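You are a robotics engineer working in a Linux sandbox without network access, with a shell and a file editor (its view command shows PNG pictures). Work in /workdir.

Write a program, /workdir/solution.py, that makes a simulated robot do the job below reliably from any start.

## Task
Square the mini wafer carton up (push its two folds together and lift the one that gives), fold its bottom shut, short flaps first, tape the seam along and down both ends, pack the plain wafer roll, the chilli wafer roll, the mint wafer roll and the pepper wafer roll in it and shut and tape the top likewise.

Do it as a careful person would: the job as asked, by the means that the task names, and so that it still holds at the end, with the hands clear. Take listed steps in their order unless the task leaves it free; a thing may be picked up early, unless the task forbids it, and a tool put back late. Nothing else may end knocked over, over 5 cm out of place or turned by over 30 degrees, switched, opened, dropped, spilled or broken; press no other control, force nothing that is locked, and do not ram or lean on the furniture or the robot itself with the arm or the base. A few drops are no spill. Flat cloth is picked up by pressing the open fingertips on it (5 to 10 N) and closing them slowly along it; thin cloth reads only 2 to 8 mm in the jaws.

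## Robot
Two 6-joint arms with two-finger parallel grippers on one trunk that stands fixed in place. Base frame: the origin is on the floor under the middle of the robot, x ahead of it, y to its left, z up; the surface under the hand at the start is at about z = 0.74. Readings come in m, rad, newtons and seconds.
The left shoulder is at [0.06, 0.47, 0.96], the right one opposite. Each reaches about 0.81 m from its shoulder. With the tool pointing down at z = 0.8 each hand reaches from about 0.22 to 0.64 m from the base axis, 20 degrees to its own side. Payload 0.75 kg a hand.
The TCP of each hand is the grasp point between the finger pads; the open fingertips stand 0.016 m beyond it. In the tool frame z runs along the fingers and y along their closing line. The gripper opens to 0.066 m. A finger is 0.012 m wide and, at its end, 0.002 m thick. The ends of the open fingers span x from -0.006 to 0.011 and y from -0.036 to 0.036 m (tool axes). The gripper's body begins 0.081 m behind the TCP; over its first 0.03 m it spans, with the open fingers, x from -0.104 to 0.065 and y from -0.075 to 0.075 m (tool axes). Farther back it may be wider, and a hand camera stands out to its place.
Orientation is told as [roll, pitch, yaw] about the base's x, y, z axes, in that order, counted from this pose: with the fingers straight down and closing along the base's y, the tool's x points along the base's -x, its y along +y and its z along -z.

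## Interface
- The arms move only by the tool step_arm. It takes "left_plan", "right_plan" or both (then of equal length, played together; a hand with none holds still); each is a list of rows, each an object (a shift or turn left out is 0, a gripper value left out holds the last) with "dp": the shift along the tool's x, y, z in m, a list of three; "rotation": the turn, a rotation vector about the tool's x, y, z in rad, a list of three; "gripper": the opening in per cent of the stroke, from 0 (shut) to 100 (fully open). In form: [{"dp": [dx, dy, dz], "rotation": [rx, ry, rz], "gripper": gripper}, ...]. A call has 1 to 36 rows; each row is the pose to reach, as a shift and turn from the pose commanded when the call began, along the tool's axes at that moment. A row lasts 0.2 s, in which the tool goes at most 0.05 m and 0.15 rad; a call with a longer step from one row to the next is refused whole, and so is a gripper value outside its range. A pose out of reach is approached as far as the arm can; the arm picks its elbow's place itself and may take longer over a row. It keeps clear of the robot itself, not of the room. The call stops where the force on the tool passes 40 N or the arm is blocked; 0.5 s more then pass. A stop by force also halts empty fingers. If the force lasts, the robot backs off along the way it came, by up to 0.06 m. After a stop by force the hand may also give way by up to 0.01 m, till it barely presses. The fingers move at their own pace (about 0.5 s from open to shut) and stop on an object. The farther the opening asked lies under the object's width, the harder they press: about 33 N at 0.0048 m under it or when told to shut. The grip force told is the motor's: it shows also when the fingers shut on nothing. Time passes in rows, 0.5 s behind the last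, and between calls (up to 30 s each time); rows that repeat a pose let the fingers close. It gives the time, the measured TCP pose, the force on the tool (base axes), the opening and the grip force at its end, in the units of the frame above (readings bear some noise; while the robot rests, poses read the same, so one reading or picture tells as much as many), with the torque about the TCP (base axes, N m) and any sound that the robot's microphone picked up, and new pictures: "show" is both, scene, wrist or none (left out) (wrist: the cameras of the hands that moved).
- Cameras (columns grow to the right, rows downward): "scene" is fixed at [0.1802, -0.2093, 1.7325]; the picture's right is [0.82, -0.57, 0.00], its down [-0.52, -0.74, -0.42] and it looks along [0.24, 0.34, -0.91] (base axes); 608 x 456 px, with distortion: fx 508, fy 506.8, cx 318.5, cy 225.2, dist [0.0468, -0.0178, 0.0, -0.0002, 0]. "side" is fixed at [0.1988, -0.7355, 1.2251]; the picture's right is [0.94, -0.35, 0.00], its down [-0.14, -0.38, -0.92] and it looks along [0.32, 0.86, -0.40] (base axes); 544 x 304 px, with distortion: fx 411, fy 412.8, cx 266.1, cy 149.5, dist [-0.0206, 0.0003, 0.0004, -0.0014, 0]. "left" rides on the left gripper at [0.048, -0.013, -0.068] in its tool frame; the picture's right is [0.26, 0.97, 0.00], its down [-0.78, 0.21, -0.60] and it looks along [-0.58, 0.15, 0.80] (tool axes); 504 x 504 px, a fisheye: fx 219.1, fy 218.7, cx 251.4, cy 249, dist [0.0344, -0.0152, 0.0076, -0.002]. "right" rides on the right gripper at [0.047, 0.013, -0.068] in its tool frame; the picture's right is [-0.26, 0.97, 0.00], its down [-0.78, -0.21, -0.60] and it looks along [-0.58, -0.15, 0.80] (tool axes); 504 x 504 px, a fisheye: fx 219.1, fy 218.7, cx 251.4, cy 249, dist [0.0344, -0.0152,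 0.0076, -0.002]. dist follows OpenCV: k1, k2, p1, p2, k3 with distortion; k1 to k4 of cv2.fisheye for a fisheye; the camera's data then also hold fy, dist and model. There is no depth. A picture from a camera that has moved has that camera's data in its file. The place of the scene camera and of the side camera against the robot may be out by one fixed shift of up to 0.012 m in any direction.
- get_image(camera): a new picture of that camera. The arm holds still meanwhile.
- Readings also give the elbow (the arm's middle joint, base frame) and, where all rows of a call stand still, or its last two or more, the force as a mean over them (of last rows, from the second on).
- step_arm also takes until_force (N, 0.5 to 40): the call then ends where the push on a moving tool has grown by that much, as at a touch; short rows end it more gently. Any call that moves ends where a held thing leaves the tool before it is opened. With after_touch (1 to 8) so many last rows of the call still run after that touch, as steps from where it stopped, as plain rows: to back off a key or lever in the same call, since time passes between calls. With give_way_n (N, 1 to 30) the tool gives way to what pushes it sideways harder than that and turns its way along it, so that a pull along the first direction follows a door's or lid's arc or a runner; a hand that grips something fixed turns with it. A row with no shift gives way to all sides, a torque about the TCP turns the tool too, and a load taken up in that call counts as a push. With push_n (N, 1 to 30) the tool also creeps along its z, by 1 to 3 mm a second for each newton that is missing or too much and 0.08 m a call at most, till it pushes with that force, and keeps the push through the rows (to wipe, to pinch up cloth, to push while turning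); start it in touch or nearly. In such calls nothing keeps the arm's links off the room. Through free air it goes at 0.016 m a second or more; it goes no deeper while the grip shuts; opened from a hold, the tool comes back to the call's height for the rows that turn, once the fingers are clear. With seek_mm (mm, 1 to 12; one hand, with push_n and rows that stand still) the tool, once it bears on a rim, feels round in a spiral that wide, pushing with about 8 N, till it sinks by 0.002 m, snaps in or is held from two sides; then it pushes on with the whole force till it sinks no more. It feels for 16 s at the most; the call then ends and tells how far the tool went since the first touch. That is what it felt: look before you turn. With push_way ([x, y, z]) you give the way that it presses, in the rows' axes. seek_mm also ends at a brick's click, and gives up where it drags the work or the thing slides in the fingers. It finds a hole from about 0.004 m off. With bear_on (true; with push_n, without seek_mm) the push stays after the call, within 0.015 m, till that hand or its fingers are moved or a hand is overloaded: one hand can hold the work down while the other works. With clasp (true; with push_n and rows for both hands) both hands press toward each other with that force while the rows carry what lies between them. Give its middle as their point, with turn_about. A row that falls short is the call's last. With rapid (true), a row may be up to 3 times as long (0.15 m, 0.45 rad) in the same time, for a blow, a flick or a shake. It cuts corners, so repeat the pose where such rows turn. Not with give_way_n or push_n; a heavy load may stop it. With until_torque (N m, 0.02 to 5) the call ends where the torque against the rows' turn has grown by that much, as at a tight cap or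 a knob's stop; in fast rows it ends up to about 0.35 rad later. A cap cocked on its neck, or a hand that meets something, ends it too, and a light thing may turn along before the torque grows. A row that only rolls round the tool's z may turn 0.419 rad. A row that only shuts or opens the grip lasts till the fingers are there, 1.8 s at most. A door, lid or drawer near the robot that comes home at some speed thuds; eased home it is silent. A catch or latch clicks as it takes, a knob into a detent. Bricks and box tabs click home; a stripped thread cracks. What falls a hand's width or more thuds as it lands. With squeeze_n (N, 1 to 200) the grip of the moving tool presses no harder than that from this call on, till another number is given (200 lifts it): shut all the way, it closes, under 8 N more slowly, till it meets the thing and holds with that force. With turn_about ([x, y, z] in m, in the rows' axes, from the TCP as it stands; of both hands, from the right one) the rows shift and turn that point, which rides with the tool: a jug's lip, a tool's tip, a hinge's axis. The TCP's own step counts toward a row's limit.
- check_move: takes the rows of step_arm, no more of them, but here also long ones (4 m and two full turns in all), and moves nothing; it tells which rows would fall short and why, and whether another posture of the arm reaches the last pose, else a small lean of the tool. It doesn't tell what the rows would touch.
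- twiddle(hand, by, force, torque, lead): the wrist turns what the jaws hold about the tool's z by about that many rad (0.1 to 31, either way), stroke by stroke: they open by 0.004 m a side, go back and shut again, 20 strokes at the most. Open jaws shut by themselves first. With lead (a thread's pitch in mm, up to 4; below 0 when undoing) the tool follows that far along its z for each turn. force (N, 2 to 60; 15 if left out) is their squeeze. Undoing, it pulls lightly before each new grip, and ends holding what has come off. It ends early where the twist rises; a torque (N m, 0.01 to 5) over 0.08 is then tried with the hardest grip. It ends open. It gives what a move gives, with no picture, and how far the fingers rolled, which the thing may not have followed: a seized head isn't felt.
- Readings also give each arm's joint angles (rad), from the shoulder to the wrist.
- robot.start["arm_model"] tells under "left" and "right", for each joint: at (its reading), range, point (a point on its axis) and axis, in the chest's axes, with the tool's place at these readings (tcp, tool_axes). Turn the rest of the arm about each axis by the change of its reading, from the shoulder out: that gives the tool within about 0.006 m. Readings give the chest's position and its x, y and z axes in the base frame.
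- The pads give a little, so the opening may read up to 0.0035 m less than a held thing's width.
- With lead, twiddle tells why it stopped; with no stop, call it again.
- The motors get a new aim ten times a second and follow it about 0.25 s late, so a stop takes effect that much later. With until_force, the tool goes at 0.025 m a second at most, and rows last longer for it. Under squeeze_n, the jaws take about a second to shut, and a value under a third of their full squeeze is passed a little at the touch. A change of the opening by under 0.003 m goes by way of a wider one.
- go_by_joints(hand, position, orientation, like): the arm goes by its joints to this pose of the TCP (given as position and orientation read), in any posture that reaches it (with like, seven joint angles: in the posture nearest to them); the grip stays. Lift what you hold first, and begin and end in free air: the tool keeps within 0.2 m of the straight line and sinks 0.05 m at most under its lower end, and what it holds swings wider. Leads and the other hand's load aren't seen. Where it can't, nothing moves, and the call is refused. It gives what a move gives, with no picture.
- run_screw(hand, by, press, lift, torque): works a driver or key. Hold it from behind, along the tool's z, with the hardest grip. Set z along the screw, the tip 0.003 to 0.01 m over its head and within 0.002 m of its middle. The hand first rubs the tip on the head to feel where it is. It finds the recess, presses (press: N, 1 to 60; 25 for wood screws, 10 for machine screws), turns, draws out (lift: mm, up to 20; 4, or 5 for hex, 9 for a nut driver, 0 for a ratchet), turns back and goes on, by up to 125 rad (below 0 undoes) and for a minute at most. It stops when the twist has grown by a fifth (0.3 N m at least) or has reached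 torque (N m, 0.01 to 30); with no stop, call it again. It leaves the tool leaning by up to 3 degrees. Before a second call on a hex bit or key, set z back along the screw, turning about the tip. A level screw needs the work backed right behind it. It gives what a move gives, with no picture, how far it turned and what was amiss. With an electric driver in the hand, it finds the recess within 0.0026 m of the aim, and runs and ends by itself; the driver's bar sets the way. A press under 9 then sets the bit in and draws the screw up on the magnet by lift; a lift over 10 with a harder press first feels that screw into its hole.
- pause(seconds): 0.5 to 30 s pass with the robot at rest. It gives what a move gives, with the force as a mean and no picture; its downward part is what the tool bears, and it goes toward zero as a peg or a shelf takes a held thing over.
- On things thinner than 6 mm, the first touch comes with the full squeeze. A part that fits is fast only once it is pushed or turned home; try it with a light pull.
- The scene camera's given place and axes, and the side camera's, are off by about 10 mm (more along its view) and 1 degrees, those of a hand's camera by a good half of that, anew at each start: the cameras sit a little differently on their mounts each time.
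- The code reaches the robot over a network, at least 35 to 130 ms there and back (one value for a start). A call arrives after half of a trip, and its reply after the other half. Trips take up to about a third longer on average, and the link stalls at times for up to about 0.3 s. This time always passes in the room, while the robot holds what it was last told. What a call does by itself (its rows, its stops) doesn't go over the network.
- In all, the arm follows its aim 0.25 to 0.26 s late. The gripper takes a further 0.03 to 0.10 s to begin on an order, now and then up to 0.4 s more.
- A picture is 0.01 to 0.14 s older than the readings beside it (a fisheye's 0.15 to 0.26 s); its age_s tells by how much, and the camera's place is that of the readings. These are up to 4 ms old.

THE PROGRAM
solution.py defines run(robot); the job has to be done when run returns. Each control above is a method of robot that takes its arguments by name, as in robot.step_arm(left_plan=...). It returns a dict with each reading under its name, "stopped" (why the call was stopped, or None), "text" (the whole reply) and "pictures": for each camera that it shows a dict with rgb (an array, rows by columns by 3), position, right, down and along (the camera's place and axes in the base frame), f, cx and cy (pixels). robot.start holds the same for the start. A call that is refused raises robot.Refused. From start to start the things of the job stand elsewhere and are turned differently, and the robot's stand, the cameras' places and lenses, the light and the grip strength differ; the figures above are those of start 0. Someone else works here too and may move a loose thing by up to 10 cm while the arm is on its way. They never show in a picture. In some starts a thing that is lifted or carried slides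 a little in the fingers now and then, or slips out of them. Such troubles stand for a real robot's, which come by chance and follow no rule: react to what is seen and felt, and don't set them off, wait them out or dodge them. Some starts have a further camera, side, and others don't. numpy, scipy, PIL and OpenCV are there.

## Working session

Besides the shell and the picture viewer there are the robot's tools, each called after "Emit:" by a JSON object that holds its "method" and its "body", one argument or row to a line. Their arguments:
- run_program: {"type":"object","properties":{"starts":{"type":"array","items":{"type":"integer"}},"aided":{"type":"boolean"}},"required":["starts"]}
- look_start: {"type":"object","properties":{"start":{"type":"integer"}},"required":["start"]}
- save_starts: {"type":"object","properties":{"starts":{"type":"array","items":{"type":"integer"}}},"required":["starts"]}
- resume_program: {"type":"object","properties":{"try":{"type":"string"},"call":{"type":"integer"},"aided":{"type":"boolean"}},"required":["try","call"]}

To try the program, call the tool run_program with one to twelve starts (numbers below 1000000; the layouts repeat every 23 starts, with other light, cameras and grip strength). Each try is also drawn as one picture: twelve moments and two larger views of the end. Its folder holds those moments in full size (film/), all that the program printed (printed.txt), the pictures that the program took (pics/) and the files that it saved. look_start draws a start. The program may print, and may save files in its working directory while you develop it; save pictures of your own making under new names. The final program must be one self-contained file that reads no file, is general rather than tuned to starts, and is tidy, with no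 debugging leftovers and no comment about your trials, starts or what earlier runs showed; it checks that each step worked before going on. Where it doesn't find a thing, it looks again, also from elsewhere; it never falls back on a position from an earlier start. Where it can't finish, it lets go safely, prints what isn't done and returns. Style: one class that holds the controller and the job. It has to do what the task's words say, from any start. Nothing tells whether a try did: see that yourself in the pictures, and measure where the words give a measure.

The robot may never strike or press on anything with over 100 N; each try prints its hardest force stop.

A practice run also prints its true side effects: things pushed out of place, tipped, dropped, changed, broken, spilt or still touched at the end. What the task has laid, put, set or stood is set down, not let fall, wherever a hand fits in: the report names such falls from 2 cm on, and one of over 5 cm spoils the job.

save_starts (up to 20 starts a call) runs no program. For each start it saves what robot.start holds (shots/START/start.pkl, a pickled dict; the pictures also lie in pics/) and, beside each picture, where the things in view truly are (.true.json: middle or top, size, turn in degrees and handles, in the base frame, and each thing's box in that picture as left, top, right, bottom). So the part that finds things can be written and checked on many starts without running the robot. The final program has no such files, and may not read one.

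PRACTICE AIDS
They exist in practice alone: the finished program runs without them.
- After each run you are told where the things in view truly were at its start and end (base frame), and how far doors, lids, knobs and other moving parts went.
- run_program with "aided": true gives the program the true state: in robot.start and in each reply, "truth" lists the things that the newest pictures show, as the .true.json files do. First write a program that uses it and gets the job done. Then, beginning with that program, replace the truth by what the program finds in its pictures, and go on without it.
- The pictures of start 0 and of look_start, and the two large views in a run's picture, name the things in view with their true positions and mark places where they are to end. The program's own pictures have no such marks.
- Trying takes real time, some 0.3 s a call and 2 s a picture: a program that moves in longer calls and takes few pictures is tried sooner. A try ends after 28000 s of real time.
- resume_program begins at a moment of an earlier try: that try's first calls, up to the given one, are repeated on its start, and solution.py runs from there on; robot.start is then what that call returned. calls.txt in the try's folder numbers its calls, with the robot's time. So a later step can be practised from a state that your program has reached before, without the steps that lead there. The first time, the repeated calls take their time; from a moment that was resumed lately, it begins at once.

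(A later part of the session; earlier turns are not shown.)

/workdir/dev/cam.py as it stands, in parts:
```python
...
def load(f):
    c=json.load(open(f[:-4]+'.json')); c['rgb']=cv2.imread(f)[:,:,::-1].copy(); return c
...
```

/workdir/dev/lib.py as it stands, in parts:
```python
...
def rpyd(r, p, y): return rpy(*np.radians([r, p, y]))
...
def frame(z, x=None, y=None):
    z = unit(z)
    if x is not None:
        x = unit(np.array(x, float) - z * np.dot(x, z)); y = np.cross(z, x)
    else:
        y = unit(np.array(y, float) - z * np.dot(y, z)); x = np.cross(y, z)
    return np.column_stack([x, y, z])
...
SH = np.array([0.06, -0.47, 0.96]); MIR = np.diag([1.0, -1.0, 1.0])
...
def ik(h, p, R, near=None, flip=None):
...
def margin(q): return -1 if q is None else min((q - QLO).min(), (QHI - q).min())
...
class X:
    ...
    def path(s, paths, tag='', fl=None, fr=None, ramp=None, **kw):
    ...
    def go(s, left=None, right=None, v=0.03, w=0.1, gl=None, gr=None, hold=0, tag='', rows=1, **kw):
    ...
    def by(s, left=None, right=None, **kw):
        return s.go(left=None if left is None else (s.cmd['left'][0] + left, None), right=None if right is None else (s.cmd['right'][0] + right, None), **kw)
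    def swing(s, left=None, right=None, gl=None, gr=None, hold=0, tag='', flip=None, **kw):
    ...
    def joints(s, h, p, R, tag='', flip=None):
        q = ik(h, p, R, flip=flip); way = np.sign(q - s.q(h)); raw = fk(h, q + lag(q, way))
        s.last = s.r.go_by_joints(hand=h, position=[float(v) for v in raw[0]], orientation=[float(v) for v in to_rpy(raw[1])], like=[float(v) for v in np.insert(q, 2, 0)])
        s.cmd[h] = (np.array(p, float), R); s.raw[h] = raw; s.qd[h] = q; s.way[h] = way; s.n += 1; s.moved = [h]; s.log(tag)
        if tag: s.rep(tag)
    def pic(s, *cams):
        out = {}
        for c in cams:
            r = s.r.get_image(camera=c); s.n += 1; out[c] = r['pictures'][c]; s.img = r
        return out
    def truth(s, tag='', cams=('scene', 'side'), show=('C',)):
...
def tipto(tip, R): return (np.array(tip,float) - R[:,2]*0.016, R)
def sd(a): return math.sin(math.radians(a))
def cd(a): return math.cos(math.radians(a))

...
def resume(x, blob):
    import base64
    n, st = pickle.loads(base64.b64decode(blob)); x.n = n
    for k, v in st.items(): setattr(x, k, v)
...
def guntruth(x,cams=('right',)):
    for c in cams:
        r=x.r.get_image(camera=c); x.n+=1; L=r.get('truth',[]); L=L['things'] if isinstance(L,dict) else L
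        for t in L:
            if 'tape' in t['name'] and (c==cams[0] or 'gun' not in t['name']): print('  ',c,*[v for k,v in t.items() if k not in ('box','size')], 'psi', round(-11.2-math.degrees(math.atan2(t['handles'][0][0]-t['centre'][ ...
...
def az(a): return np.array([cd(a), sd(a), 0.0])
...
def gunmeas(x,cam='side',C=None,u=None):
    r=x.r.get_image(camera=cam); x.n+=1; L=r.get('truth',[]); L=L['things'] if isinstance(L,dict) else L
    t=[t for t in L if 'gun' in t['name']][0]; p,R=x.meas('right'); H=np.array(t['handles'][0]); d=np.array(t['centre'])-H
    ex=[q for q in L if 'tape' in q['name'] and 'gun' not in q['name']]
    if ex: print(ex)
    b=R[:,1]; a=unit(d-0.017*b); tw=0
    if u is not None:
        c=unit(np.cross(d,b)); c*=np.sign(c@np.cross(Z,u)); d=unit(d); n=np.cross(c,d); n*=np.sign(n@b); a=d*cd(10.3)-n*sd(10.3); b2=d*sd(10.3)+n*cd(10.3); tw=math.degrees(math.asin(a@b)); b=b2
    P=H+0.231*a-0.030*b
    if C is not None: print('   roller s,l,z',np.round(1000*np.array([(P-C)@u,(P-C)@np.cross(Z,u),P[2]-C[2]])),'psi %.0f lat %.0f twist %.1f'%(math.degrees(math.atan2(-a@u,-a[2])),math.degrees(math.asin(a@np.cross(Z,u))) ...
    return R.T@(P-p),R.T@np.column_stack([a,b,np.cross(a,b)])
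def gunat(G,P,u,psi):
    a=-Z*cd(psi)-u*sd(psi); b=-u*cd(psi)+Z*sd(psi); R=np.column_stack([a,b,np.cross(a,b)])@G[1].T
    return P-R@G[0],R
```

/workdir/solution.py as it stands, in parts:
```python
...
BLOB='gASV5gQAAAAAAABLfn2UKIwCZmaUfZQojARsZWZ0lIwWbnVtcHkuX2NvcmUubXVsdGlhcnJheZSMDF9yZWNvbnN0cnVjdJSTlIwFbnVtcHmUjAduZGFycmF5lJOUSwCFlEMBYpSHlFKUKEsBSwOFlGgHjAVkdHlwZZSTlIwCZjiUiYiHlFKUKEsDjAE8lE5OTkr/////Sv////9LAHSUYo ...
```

Emit:
{"method": "resume_program", "body": {
  "try": "runs/042_start15",
  "call": 126,
  "aided": true
}}

```text
start 15: the program crashed; ended at 203 s after 8 calls; force stops 0; side effects: mixed case back bottom is still touched; tape gun is still touched; picture: runs/043_start15/film.png
truly, at the start (base frame, m): mini wafer carton middle [0.365, 0.032, 0.742], turned -90.0 degrees; plain wafer roll middle [0.25, 0.27, 0.765], turned -88.0 degrees; mini wafer carton inside top [0.33, 0.032, 0.816], turned -90.0 degrees; chilli wafer roll middle [0.336, 0.262, 0.765], turned -93.0 degrees; mint wafer roll middle [0.422, 0.27, 0.765], turned -89.0 degrees; pepper wafer roll middle [0.508, 0.262, 0.765], turned -92.0 degrees; mini wafer carton front bottom flap middle [0.287, 0.032, 0.742], turned to 0.0 degrees (shut 90.0, open 0.0); mini wafer carton back bottom flap middle [0.287, -0.112, 0.751], turned to 0.0 degrees (shut 90.0, open 0.0); mini wafer carton left bottom flap middle [0.291, 0.08, 0.748], turned to 0.0 degrees (shut 90.0, open 0.0); mini wafer carton back wall middle [0.365, -0.112, 0.751], turned to 178.0 degrees (shut 90.0, open 0.0); mini wafer carton left wall middle [0.365, 0.08, 0.748], turned to 2.0 degrees (shut 90.0, open 0.0); mini wafer carton front top flap middle [0.443, 0.032, 0.742],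 turned to 0.0 degrees (shut 90.0, open 0.0); mini wafer carton back top flap middle [0.443, -0.112, 0.751], turned to 0.0 degrees (shut 90.0, open 0.0); mini wafer carton left top flap middle [0.439, 0.08, 0.748], turned to 0.0 degrees (shut 90.0, open 0.0)
truly, at the end (base frame, m): mini wafer carton middle [0.348, -0.141, 0.854], turned -46.0 degrees; plain wafer roll middle [0.25, 0.27, 0.765], turned -88.0 degrees; mini wafer carton inside top [0.401, -0.089, 0.888], turned -46.0 degrees; chilli wafer roll middle [0.336, 0.262, 0.765], turned -93.0 degrees; mint wafer roll middle [0.422, 0.27, 0.765], turned -89.0 degrees; pepper wafer roll middle [0.508, 0.262, 0.765], turned -92.0 degrees; mini wafer carton back bottom flap middle [0.427, -0.063, 0.894], turned to 90.3 degrees (shut 90.0, open 0.0); mini wafer carton back wall middle [0.454, -0.037, 0.854], turned to 90.0 degrees (shut 90.0, open 0.0); red tape gun middle [0.443, -0.14, 1.048], turned 115.0 degrees; mini wafer carton front bottom flap middle [0.374, -0.116, 0.894], turned to 90.3 degrees (shut 90.0, open 0.0); mini wafer carton left bottom flap middle [0.341, -0.029, 0.891], turned to 90.0 degrees (shut 90.0, open 0.0); mini wafer carton right bottom flap middle [0.46, -0.15, 0.891], turned to 90.0 degrees (shut 90.0, open 0.0); mini wafer carton back top flap middle [0.453, -0.037, 0.776], turned to 0.2 degrees (shut 90.0, open 0.0); mini wafer carton left wall middle [0.315, -0.002, 0.854], turned to 90.0 degrees (shut 90.0, open 0.0); mini wafer carton right wall middle [0.486, -0.176, 0.854], turned to 90.0 degrees (shut 90.0, open 0.0); mini wafer carton left top flap middle [0.315, -0.002, 0.78], turned to 0.0 degrees (shut 90.0, open 0.0)
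truly, parts that move: mini wafer carton front bottom flap turns from 90 (shut) to 0 (open) degrees: 0 at the start, 0 to 90.3 on the way, 90.3 at the end; mini wafer carton back bottom flap turns from 90 (shut) to 0 (open) degrees: 0 at the start, 0 to 90.3 on the way, 90.3 at the end; mini wafer carton left bottom flap turns from 90 (shut) to 0 (open) degrees: 0 at the start, 0 to 90 on the way, 90 at the end; mini wafer carton back wall turns from 90 (shut) to 0 (open) degrees: 178 at the start, 90 to 178 on the way, 90 at the end; mini wafer carton left wall turns from 90 (shut) to 0 (open) degrees: 2 at the start, 2 to 90 on the way, 90 at the end; mini wafer carton front top flap turns from 90 (shut) to 0 (open) degrees: 0 at the start, 0 to 3.9 on the way, 1.4 at the end; mini wafer carton back top flap turns from 90 (shut) to 0 (open) degrees: 0 at the start, -2.9 to 0.3 on the way, 0.2 at the end; mini wafer carton left top flap turns from 90 (shut) to 0 (open) degrees: 0 at the start, 0 to 0 on the way, 0 at the end
   roller s,l,z [-16.   2.  15.] psi -1 lat -0 twist -0.4 M [0.19, 0.13, 0.0]
#128 lift |l 350,-39,954 e=-2,4,-7 eR=0,1,0 F=1,-3,-1 g=66.3/0
#129  walls r/b/l ?/90/90 bottom f/b/l/r 90.3/90.1/90/90 top f/b/l/r 1.4/0.3/0/? | C [0.348, -0.141, 0.854] yaw -46.0 tilt 90
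#134 side |l 442,-41,915 e=-2,-2,5 eR=-1,-0,0 F=5,-3,23 g=0.1/16
Traceback (most recent call last):
  File "solution.py", line 258, in run
    x.go(right=g(0.05,r,15),v=0.008,hold=1,tag='top3'); m()
    ~~~~^^^^^^^^^^^^^^^^^^^^^^^^^^^^^^^^^^^^^^^^^^^^^^
  File "solution.py", line 141, in go
    return s.path(P, tag=tag, **kw)
           ~~~~~~^^^^^^^^^^^^^^^^^^
  File "solution.py", line 93, in path
    raise RuntimeError(f'reach {tag} {h} row {k}/{n} p={e[0]} q={q} from {q0}')
RuntimeError: reach top3 right row 0/17 p=[ 0.4311 -0.1193  1.1102] q=[ 0.7505 -0.0059  1.6505  0.0297  0.6226  3.0836] from [ 0.7222 -0.0043  1.6499  0.0852  0.6246  3.0334]
```

```bash
cd /workdir; cat > tmp/t.py <<'EOF'
import sys; sys.path.insert(0,'/workdir/dev')
from lib import *
def G(gam,rev):
    s=1 if rev else -1
    a=np.array([s*cd(gam),0,sd(gam)]); b=np.array([0,-s,0.]); 
    return 0.198*a-0.03*b,np.column_stack([a,b,np.cross(a,b)])
K=[(-0.16,-0.045,-12),(-0.139,0.02,-12),(-0.06,0.015,-8),(-0.02,0.015,0),(0.05,0.015,15),(0.115,0.015,40),(0.147,0.015,55),(0.139,-0.05,58),(0.15,-0.05,35)]
for rev in (0,1):
 for a in (110,120,135,150,165,180):
  for C in ((0.40,-0.09),(0.42,-0.15),(0.44,-0.05)):
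    o=f'rev{rev} {a} {C}'
    for zz in (0.8965,0.8335):
        q=None; Q=[]
        for k0,k1 in zip(K,K[1:]):
          for t in np.linspace(0,1,4):
            s,z,psi=np.array(k0)*(1-t)+np.array(k1)*t; u=az(a)
            p,R=gunat(G(39,rev),np.array([*C,zz+z])+u*s,u,psi); q=ik('right',p,R,q)
            if q is None: break
            Q.append(q)
          if q is None: break
        if q is None: o+=' | out'; continue
        Q=np.array(Q); o+=f' | m={min(margin(q) for q in Q):.2f} q2min={Q[:,2].min():.2f} q3 {Q[:,3].min():.1f}..{Q[:,3].max():.1f} q4min {Q[:,4].min():.1f} q5 {Q[:,5].min():.1f}..{Q[:,5].max():.1f}'
    print(o)
EOF
python3 tmp/t.py
```

```text
rev0 110 (0.4, -0.09) | out | out
rev0 110 (0.42, -0.15) | out | out
rev0 110 (0.44, -0.05) | out | out
rev0 120 (0.4, -0.09) | out | out
rev0 120 (0.42, -0.15) | out | m=-1.10 q2min=0.60 q3 -1.2..1.1 q4min 0.4 q5 1.9..4.1
rev0 120 (0.44, -0.05) | out | out
rev0 135 (0.4, -0.09) | m=-0.93 q2min=0.84 q3 -1.3..0.9 q4min 0.6 q5 2.2..4.0 | m=-1.10 q2min=0.98 q3 -1.3..1.0 q4min 0.4 q5 2.0..4.2
rev0 135 (0.42, -0.15) | m=-1.02 q2min=1.30 q3 -1.3..0.9 q4min 0.6 q5 2.1..4.1 | m=-1.22 q2min=1.40 q3 -1.3..1.0 q4min 0.4 q5 1.9..4.3
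rev0 135 (0.44, -0.05) | out | m=-0.94 q2min=0.52 q3 -1.3..0.9 q4min 0.4 q5 2.1..4.0
rev0 150 (0.4, -0.09) | m=-1.00 q2min=1.04 q3 -1.4..0.9 q4min 0.6 q5 2.1..4.1 | m=-1.23 q2min=1.24 q3 -1.5..0.9 q4min 0.4 q5 2.0..4.3
rev0 150 (0.42, -0.15) | m=-1.12 q2min=0.99 q3 -1.5..0.9 q4min 0.5 q5 2.1..4.2 | m=-1.34 q2min=1.20 q3 -1.5..0.9 q4min 0.3 q5 1.9..4.4
rev0 150 (0.44, -0.05) | m=-0.90 q2min=0.55 q3 -1.4..0.8 q4min 0.6 q5 2.3..4.0 | m=-1.10 q2min=0.88 q3 -1.5..0.9 q4min 0.4 q5 2.2..4.2
rev0 165 (0.4, -0.09) | out | m=-1.42 q2min=0.65 q3 -1.7..0.9 q4min 0.3 q5 2.0..4.5
rev0 165 (0.42, -0.15) | out | m=-1.55 q2min=0.59 q3 -1.8..0.9 q4min 0.3 q5 1.8..4.6
rev0 165 (0.44, -0.05) | out | out
rev0 180 (0.4, -0.09) | out | out
rev0 180 (0.42, -0.15) | out | out
rev0 180 (0.44, -0.05) | out | out
rev1 110 (0.4, -0.09) | out | out
rev1 110 (0.42, -0.15) | out | out
rev1 110 (0.44, -0.05) | out | out
rev1 120 (0.4, -0.09) | out | out
rev1 120 (0.42, -0.15) | out | m=0.13 q2min=0.60 q3 -1.2..1.1 q4min 0.4 q5 -1.2..1.0
rev1 120 (0.44, -0.05) | out | out
rev1 135 (0.4, -0.09) | m=0.38 q2min=0.84 q3 -1.3..0.9 q4min 0.6 q5 -0.9..0.8 | m=0.30 q2min=0.98 q3 -1.3..1.0 q4min 0.4 q5 -1.2..1.0
rev1 135 (0.42, -0.15) | m=0.61 q2min=1.30 q3 -1.3..0.9 q4min 0.6 q5 -1.0..0.9 | m=0.50 q2min=1.40 q3 -1.3..1.0 q4min 0.4 q5 -1.3..1.1
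rev1 135 (0.44, -0.05) | out | m=0.10 q2min=0.52 q3 -1.3..0.9 q4min 0.4 q5 -1.0..0.9
rev1 150 (0.4, -0.09) | m=0.71 q2min=1.04 q3 -1.4..0.9 q4min 0.6 q5 -1.0..0.9 | m=0.61 q2min=1.24 q3 -1.5..0.9 q4min 0.4 q5 -1.2..1.1
rev1 150 (0.42, -0.15) | m=0.67 q2min=0.99 q3 -1.5..0.9 q4min 0.5 q5 -1.1..1.0 | m=0.63 q2min=1.20 q3 -1.5..0.9 q4min 0.3 q5 -1.2..1.2
rev1 150 (0.44, -0.05) | m=0.47 q2min=0.55 q3 -1.4..0.8 q4min 0.6 q5 -0.8..0.8 | m=0.46 q2min=0.88 q3 -1.5..0.9 q4min 0.4 q5 -1.0..1.0
rev1 165 (0.4, -0.09) | out | m=0.33 q2min=0.65 q3 -1.7..0.9 q4min 0.3 q5 -1.2..1.3
rev1 165 (0.42, -0.15) | out | m=0.28 q2min=0.59 q3 -1.8..0.9 q4min 0.3 q5 -1.4..1.5
rev1 165 (0.44, -0.05) | out | out
rev1 180 (0.4, -0.09) | out | out
rev1 180 (0.42, -0.15) | out | out
rev1 180 (0.44, -0.05) | out | out
```

```bash
cd /workdir; python3 - <<'EOF'
import json,glob
for s in range(8):
    for f in glob.glob(f'shots/{s}/pics/*.true.json'):
        t=[t for t in json.load(open(f))['things'] if 'gun' in t['name']]
        if t: print(s,t[0]['centre'],t[0]['yaw'],t[0]['handles']); break
EOF
sed -i 's/    b=R\[:,1\]; a=unit(d-0.017\*b); tw=0/    b=-R[:,1]; a=unit(d-0.017*b); tw=0/' dev/lib.py
cat > dev/e1.py <<'EOF'
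def run(robot):
    x = X(robot); resume(x,BLOB); mock=x.r.__class__.__name__=='Mock'
    C,a=np.array([0.4015,-0.0909,0.8965]),136; u=az(a); r=0.015; W=Z*3.4; w=az(a-90)
    H=np.array([0.295,-0.409,0.769]); G=H+0.04*az(10)+[-0.004,0,0]; RG=rpyd(0,0,204)
    print(ik('right',G,RG))
    x.joints('right',G+Z*0.14,RG)
    x.go(right=(G-Z*0.005,RG),v=0.02,gr=100,hold=2); x.go(gr=0,hold=3,tag='grip')
    x.go(right=[(G+az(14)*0.2*(1-cd(t))+Z*0.2*sd(t),RG) for t in (10,20,30,40,50)],v=0.015,fr=W,hold=1,tag='tilt'); guntruth(x,('side',))
    x.by(right=[0,0,0.04],hold=1,tag='up'); guntruth(x,('side',))
    gam=48; A=np.array([cd(gam),0,sd(gam)]); B=np.array([0,-1.,0]); GG=(0.198*A-0.03*B,np.column_stack([A,B,np.cross(A,B)]))
    x.swing(right=gunat(GG,C-u*0.17+Z*0.06,u,0),hold=2,tag='hang')
    if not mock: print(gunmeas(x,'side',C,u))
    RL=frame(-u*sd(35)-Z*cd(35),x=-Z); P=C+u*0.04-Z*0.0075
    x.joints("left",*tipto(P+Z*0.12,RL)); x.go(left=tipto(P+Z*0.06,RL),gl=100,hold=1); x.pic('left')
    x.go(left=tipto(P+Z*0.008,RL),v=0.008,fl=[0,0,-14],hold=2,tag='hold'); x.truth(); x.pic('left','right')
EOF
python3 dev/mk.py dev/e1.py 39 90
```

```text
1 [0.434, -0.326, 0.769] 10.0 [[0.345, -0.359, 0.769]]
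6 [0.484, -0.376, 0.769] 10.0 [[0.395, -0.409, 0.769]]
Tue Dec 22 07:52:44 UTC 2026
/workdir/runs/039_start15 90 88 off None
dry run ok
```

```bash
cd /workdir; sed -i 's/rpyd(0,0,204)/rpyd(0,0,184)/; s/G+az(14)\*0.2/G+az(4)*0.2/; s/x.by(right=\[0,0,0.04\],hold=1/x.by(right=[0,0,0.08],hold=1/' dev/e1.py; python3 dev/mk.py dev/e1.py 39 90
```

```text
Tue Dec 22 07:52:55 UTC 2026
/workdir/runs/039_start15 90 88 off None
dry run ok
```

Emit:
{"method": "resume_program", "body": {
  "try": "runs/039_start15",
  "call": 90,
  "aided": true
}}

```text
start 15: the program ran to its end; ended at 177 s after 17 calls; force stops 0; side effects: mixed case back bottom is still touched; mixed case front bottom is still touched; tape gun is still touched; picture: runs/044_start15/film.png
truly, at the start (base frame, m): mini wafer carton middle [0.365, 0.032, 0.742], turned -90.0 degrees; plain wafer roll middle [0.25, 0.27, 0.765], turned -88.0 degrees; mini wafer carton inside top [0.33, 0.032, 0.816], turned -90.0 degrees; chilli wafer roll middle [0.336, 0.262, 0.765], turned -93.0 degrees; mint wafer roll middle [0.422, 0.27, 0.765], turned -89.0 degrees; pepper wafer roll middle [0.508, 0.262, 0.765], turned -92.0 degrees; mini wafer carton front bottom flap middle [0.287, 0.032, 0.742], turned to 0.0 degrees (shut 90.0, open 0.0); mini wafer carton back bottom flap middle [0.287, -0.112, 0.751], turned to 0.0 degrees (shut 90.0, open 0.0); mini wafer carton left bottom flap middle [0.291, 0.08, 0.748], turned to 0.0 degrees (shut 90.0, open 0.0); mini wafer carton back wall middle [0.365, -0.112, 0.751], turned to 178.0 degrees (shut 90.0, open 0.0); mini wafer carton left wall middle [0.365, 0.08, 0.748], turned to 2.0 degrees (shut 90.0, open 0.0); mini wafer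 carton front top flap middle [0.443, 0.032, 0.742], turned to 0.0 degrees (shut 90.0, open 0.0); mini wafer carton back top flap middle [0.443, -0.112, 0.751], turned to 0.0 degrees (shut 90.0, open 0.0); mini wafer carton left top flap middle [0.439, 0.08, 0.748], turned to 0.0 degrees (shut 90.0, open 0.0)
truly, at the end (base frame, m): mini wafer carton middle [0.349, -0.144, 0.854], turned -45.0 degrees; plain wafer roll middle [0.25, 0.27, 0.765], turned -88.0 degrees; mini wafer carton inside top [0.401, -0.091, 0.888], turned -45.0 degrees; chilli wafer roll middle [0.336, 0.262, 0.765], turned -93.0 degrees; mint wafer roll middle [0.422, 0.27, 0.765], turned -89.0 degrees; pepper wafer roll middle [0.508, 0.262, 0.765], turned -92.0 degrees; mini wafer carton left bottom flap middle [0.341, -0.031, 0.891], turned to 90.0 degrees (shut 90.0, open 0.0); mini wafer carton front bottom flap middle [0.375, -0.117, 0.894], turned to 90.3 degrees (shut 90.0, open 0.0); mini wafer carton back bottom flap middle [0.427, -0.064, 0.897], turned to 85.8 degrees (shut 90.0, open 0.0); red tape gun middle [0.554, -0.246, 1.092], turned 49.0 degrees; mini wafer carton left wall middle [0.315, -0.005, 0.854], turned to 89.9 degrees (shut 90.0, open 0.0); mini wafer carton back wall middle [0.453, -0.038, 0.854], turned to 90.1 degrees (shut 90.0, open 0.0); mini wafer carton right bottom flap middle [0.461, -0.151, 0.891], turned to 90.0 degrees (shut 90.0, open 0.0); mini wafer carton left top flap middle [0.315, -0.005, 0.78], turned to 0.0 degrees (shut 90.0, open 0.0); mini wafer carton front top flap middle [0.35, -0.142, 0.776], turned to 3.0 degrees (shut 90.0, open 0.0); mini wafer carton back top flap middle [0.454, -0.037, 0.776], turned to -1.9 degrees (shut 90.0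, open 0.0)
truly, parts that move: mini wafer carton front bottom flap turns from 90 (shut) to 0 (open) degrees: 0 at the start, 0 to 90.3 on the way, 90.3 at the end; mini wafer carton back bottom flap turns from 90 (shut) to 0 (open) degrees: 0 at the start, 0 to 85.8 on the way, 85.8 at the end; mini wafer carton left bottom flap turns from 90 (shut) to 0 (open) degrees: 0 at the start, 0 to 90 on the way, 90 at the end; mini wafer carton back wall turns from 90 (shut) to 0 (open) degrees: 178 at the start, 90.1 to 178 on the way, 90.1 at the end; mini wafer carton left wall turns from 90 (shut) to 0 (open) degrees: 2 at the start, 2 to 89.9 on the way, 89.9 at the end; mini wafer carton front top flap turns from 90 (shut) to 0 (open) degrees: 0 at the start, -0.2 to 3 on the way, 3 at the end; mini wafer carton back top flap turns from 90 (shut) to 0 (open) degrees: 0 at the start, -1.9 to 1.8 on the way, -1.9 at the end; mini wafer carton left top flap turns from 90 (shut) to 0 (open) degrees: 0 at the start, 0 to 0 on the way, 0 at the end
[ 0.2462  0.2685  2.3824  0.      0.4907 -2.9652]
#93 grip |r 332,-404,766 e=2,-2,1 eR=0,-0,0 F=2,-0,6 g=22.1/22
#94 tilt |r 402,-398,922 e=0,-1,-0 eR=-0,-0,-0 F=-5,-2,-5 g=21.6/22
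   side red tape gun [0.447, -0.376, 0.877] 6.0 52 [0.738, 1.017] [[0.392, -0.399, 0.951]] psi 25.4
#96 up |r 403,-400,1000 e=1,-2,-2 eR=-0,0,-0 F=0,1,-7 g=21.8/22
   side red tape gun [0.448, -0.377, 0.955] 7.0 52 [0.815, 1.095] [[0.393, -0.401, 1.029]] psi 25.4
#98 hang |r 545,-229,1157 e=-0,1,2 eR=0,0,-0 F=-5,-2,-7 g=21.8/22
   roller s,l,z [-173.   -0.   57.] psi 0 lat -3 twist 0.7 M [0.01, 0.1, 0.05]
(array([0.1367, 0.0255, 0.1513]), array([[ 0.6306, -0.0077,  0.776 ],
       [-0.0122, -0.9999, -0.    ],
       [ 0.776 , -0.0095, -0.6307]]))
#103 hold |l 362,-56,916 e=-4,1,5 eR=-0,0,0 F=-3,3,29 g=64.8/0
#105  walls r/b/l ?/90.1/89.9 bottom f/b/l/r 90.3/85.8/90/90 top f/b/l/r 3/-1.9/0/? | C [0.349, -0.144, 0.854] yaw -45.0 tilt 90
```

```bash
cd /workdir; cat > dev/e1.py <<'EOF'
def run(robot):
    x = X(robot); resume(x,BLOB); mock=x.r.__class__.__name__=='Mock'
    C,a=np.array([0.401,-0.091,0.8965]),135; u=az(a); r=0.015; W=Z*3.4; w=az(a-90)
    G=(np.array([0.1367,0.0255,0.1513]),np.array([[0.6306,-0.0077,0.776],[-0.0122,-0.9999,0],[0.776,-0.0095,-0.6307]]))
    m=(lambda: G) if mock else lambda: gunmeas(x,'side',C,u)
    g=lambda s,z,psi: gunat(G,C+u*s+Z*z,u,psi)
    e=0.1236
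    x.go(right=[g(-e-r-0.03,0.03,-10),g(-e-r-0.015,-0.05,-10)],v=0.015,hold=1,tag='pre'); G=m()
    x.go(right=g(-e-r,-0.05,-10),fr=W+u*4,v=0.005,hold=2,tag='wall'); m()
    x.go(right=g(-e-r,-0.005,-10),v=0.006,tag='up')
    x.go(right=g(-e-r,0.022,-10),fr=W+Z*2,v=0.006)
    x.go(right=g(-e-0.002,0.02,-10),fr=W+u*2,v=0.006,hold=1,tag='in'); m()
    x.go(right=g(-e+0.004,r,-10),fr=W+u*1-Z*4,v=0.004,hold=1,tag='down'); m()
    x.go(right=g(-0.015,r,0),v=0.008,hold=1,tag='top2'); m()
    x.by(left=Z*0.05+u*0.02,fl=[0,0,0],ramp=2)
    RL=frame(-az(80)*sd(50)-Z*cd(50),x=Z); P=C+w*0.058+u*0.0
    x.by(left=[0,0.08,0.03],gl=0)
    x.swing(left=tipto(P+Z*0.05+w*0.03+u*0.03,RL)); x.go(left=tipto(P+Z*0.02,RL)); x.go(left=tipto(P+Z*0.004,RL),v=0.008,fl=[0,0,-10],hold=1,tag='side')
    x.go(right=g(0.05,r,15),v=0.008,hold=1,tag='top3'); m()
    x.go(right=g(0.115,r,40),v=0.008,w=0.05,hold=1,tag='top4'); m()
    x.go(right=g(e+r+0.008,r,55),fr=W+u*2,v=0.006,w=0.05,hold=1,tag='out'); m()
    x.go(right=g(e+r+0.006,-0.012,58),fr=W-Z*1,v=0.006,hold=1,tag='dn'); m()
    x.go(right=g(e+r,-0.018,58),fr=W-u*4-Z*1,v=0.004,hold=1,tag='wall'); m()
    x.go(right=g(e+r,-0.065,58),v=0.006,hold=1,tag='wall2'); m(); x.truth()
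EOF
python3 dev/mk.py dev/e1.py 44 107
```

```text
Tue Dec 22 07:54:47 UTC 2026
/workdir/runs/044_start15 107 103 hold None
DRY FAIL RuntimeError('reach out right row 8/15 p=[0.2169 0.1082 1.0632] q=None from [ 1.5881  0.9483  0.3404 -1.035   1.6927  0.2618]') 21
```

```bash
cd /workdir; cat > tmp/t.py <<'EOF'
import sys; sys.path.insert(0,'/workdir/dev')
from lib import *
def G(gam):
    a=np.array([cd(gam),0,sd(gam)]); b=np.array([0,-1,0.]); 
    return 0.198*a-0.03*b,np.column_stack([a,b,np.cross(a,b)])
K=[(-0.16,-0.05,-10),(-0.139,0.02,-10),(-0.015,0.015,0),(0.05,0.015,15),(0.115,0.015,35),(0.147,0.015,45),(0.139,-0.02,56),(0.139,-0.065,58),(0.15,-0.065,35)]
for gam in (40,51):
 for a in (125,135,145,155):
  o=f'g{gam} {a}'
  for C in ((0.37,-0.10),(0.37,-0.14),(0.37,-0.18),(0.40,-0.10),(0.40,-0.14),(0.40,-0.18),(0.43,-0.10),(0.43,-0.14),(0.43,-0.18)):
    d=[0,0]; 
    for zz in (0.8965,0.8335):
        for i,(s,z,psi) in enumerate(K):
            u=az(a); p,R=gunat(G(gam),np.array([*C,zz+z])+u*s,u,psi); d[i>2]=max(d[i>2],np.linalg.norm(p-R[:,2]*0.2-SH))
    o+=f' {C}:{d[0]*1000:.0f}/{d[1]*1000:.0f}'
  print(o)
EOF
python3 tmp/t.py
```

```text
g40 125 (0.37, -0.1):427/618 (0.37, -0.14):420/579 (0.37, -0.18):416/540 (0.4, -0.1):450/617 (0.4, -0.14):443/578 (0.4, -0.18):439/539 (0.43, -0.1):473/617 (0.43, -0.14):466/578 (0.43, -0.18):463/539
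g40 135 (0.37, -0.1):464/559 (0.37, -0.14):457/520 (0.37, -0.18):453/482 (0.4, -0.1):488/556 (0.4, -0.14):481/517 (0.4, -0.18):477/480 (0.43, -0.1):512/554 (0.43, -0.14):506/516 (0.43, -0.18):502/479
g40 145 (0.37, -0.1):503/498 (0.37, -0.14):495/462 (0.37, -0.18):491/427 (0.4, -0.1):528/495 (0.4, -0.14):520/459 (0.4, -0.18):516/423 (0.43, -0.1):553/493 (0.43, -0.14):546/457 (0.43, -0.18):542/422
g40 155 (0.37, -0.1):543/440 (0.37, -0.14):534/406 (0.37, -0.18):529/372 (0.4, -0.1):568/435 (0.4, -0.14):560/404 (0.4, -0.18):554/382 (0.43, -0.1):594/442 (0.43, -0.14):586/418 (0.43, -0.18):581/397
g51 125 (0.37, -0.1):465/654 (0.37, -0.14):457/615 (0.37, -0.18):453/576 (0.4, -0.1):487/653 (0.4, -0.14):480/614 (0.4, -0.18):476/575 (0.43, -0.1):511/654 (0.43, -0.14):503/615 (0.43, -0.18):499/576
g51 135 (0.37, -0.1):501/596 (0.37, -0.14):493/557 (0.37, -0.18):488/519 (0.4, -0.1):524/593 (0.4, -0.14):517/554 (0.4, -0.18):512/517 (0.43, -0.1):548/591 (0.43, -0.14):541/554 (0.43, -0.18):537/517
g51 145 (0.37, -0.1):538/536 (0.37, -0.14):529/500 (0.37, -0.18):524/465 (0.4, -0.1):562/533 (0.4, -0.14):554/497 (0.4, -0.18):548/462 (0.43, -0.1):587/531 (0.43, -0.14):579/495 (0.43, -0.18):574/460
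g51 155 (0.37, -0.1):576/478 (0.37, -0.14):566/444 (0.37, -0.18):559/411 (0.4, -0.1):600/474 (0.4, -0.14):591/440 (0.4, -0.18):584/418 (0.43, -0.1):625/478 (0.43, -0.14):616/454 (0.43, -0.18):610/432
```

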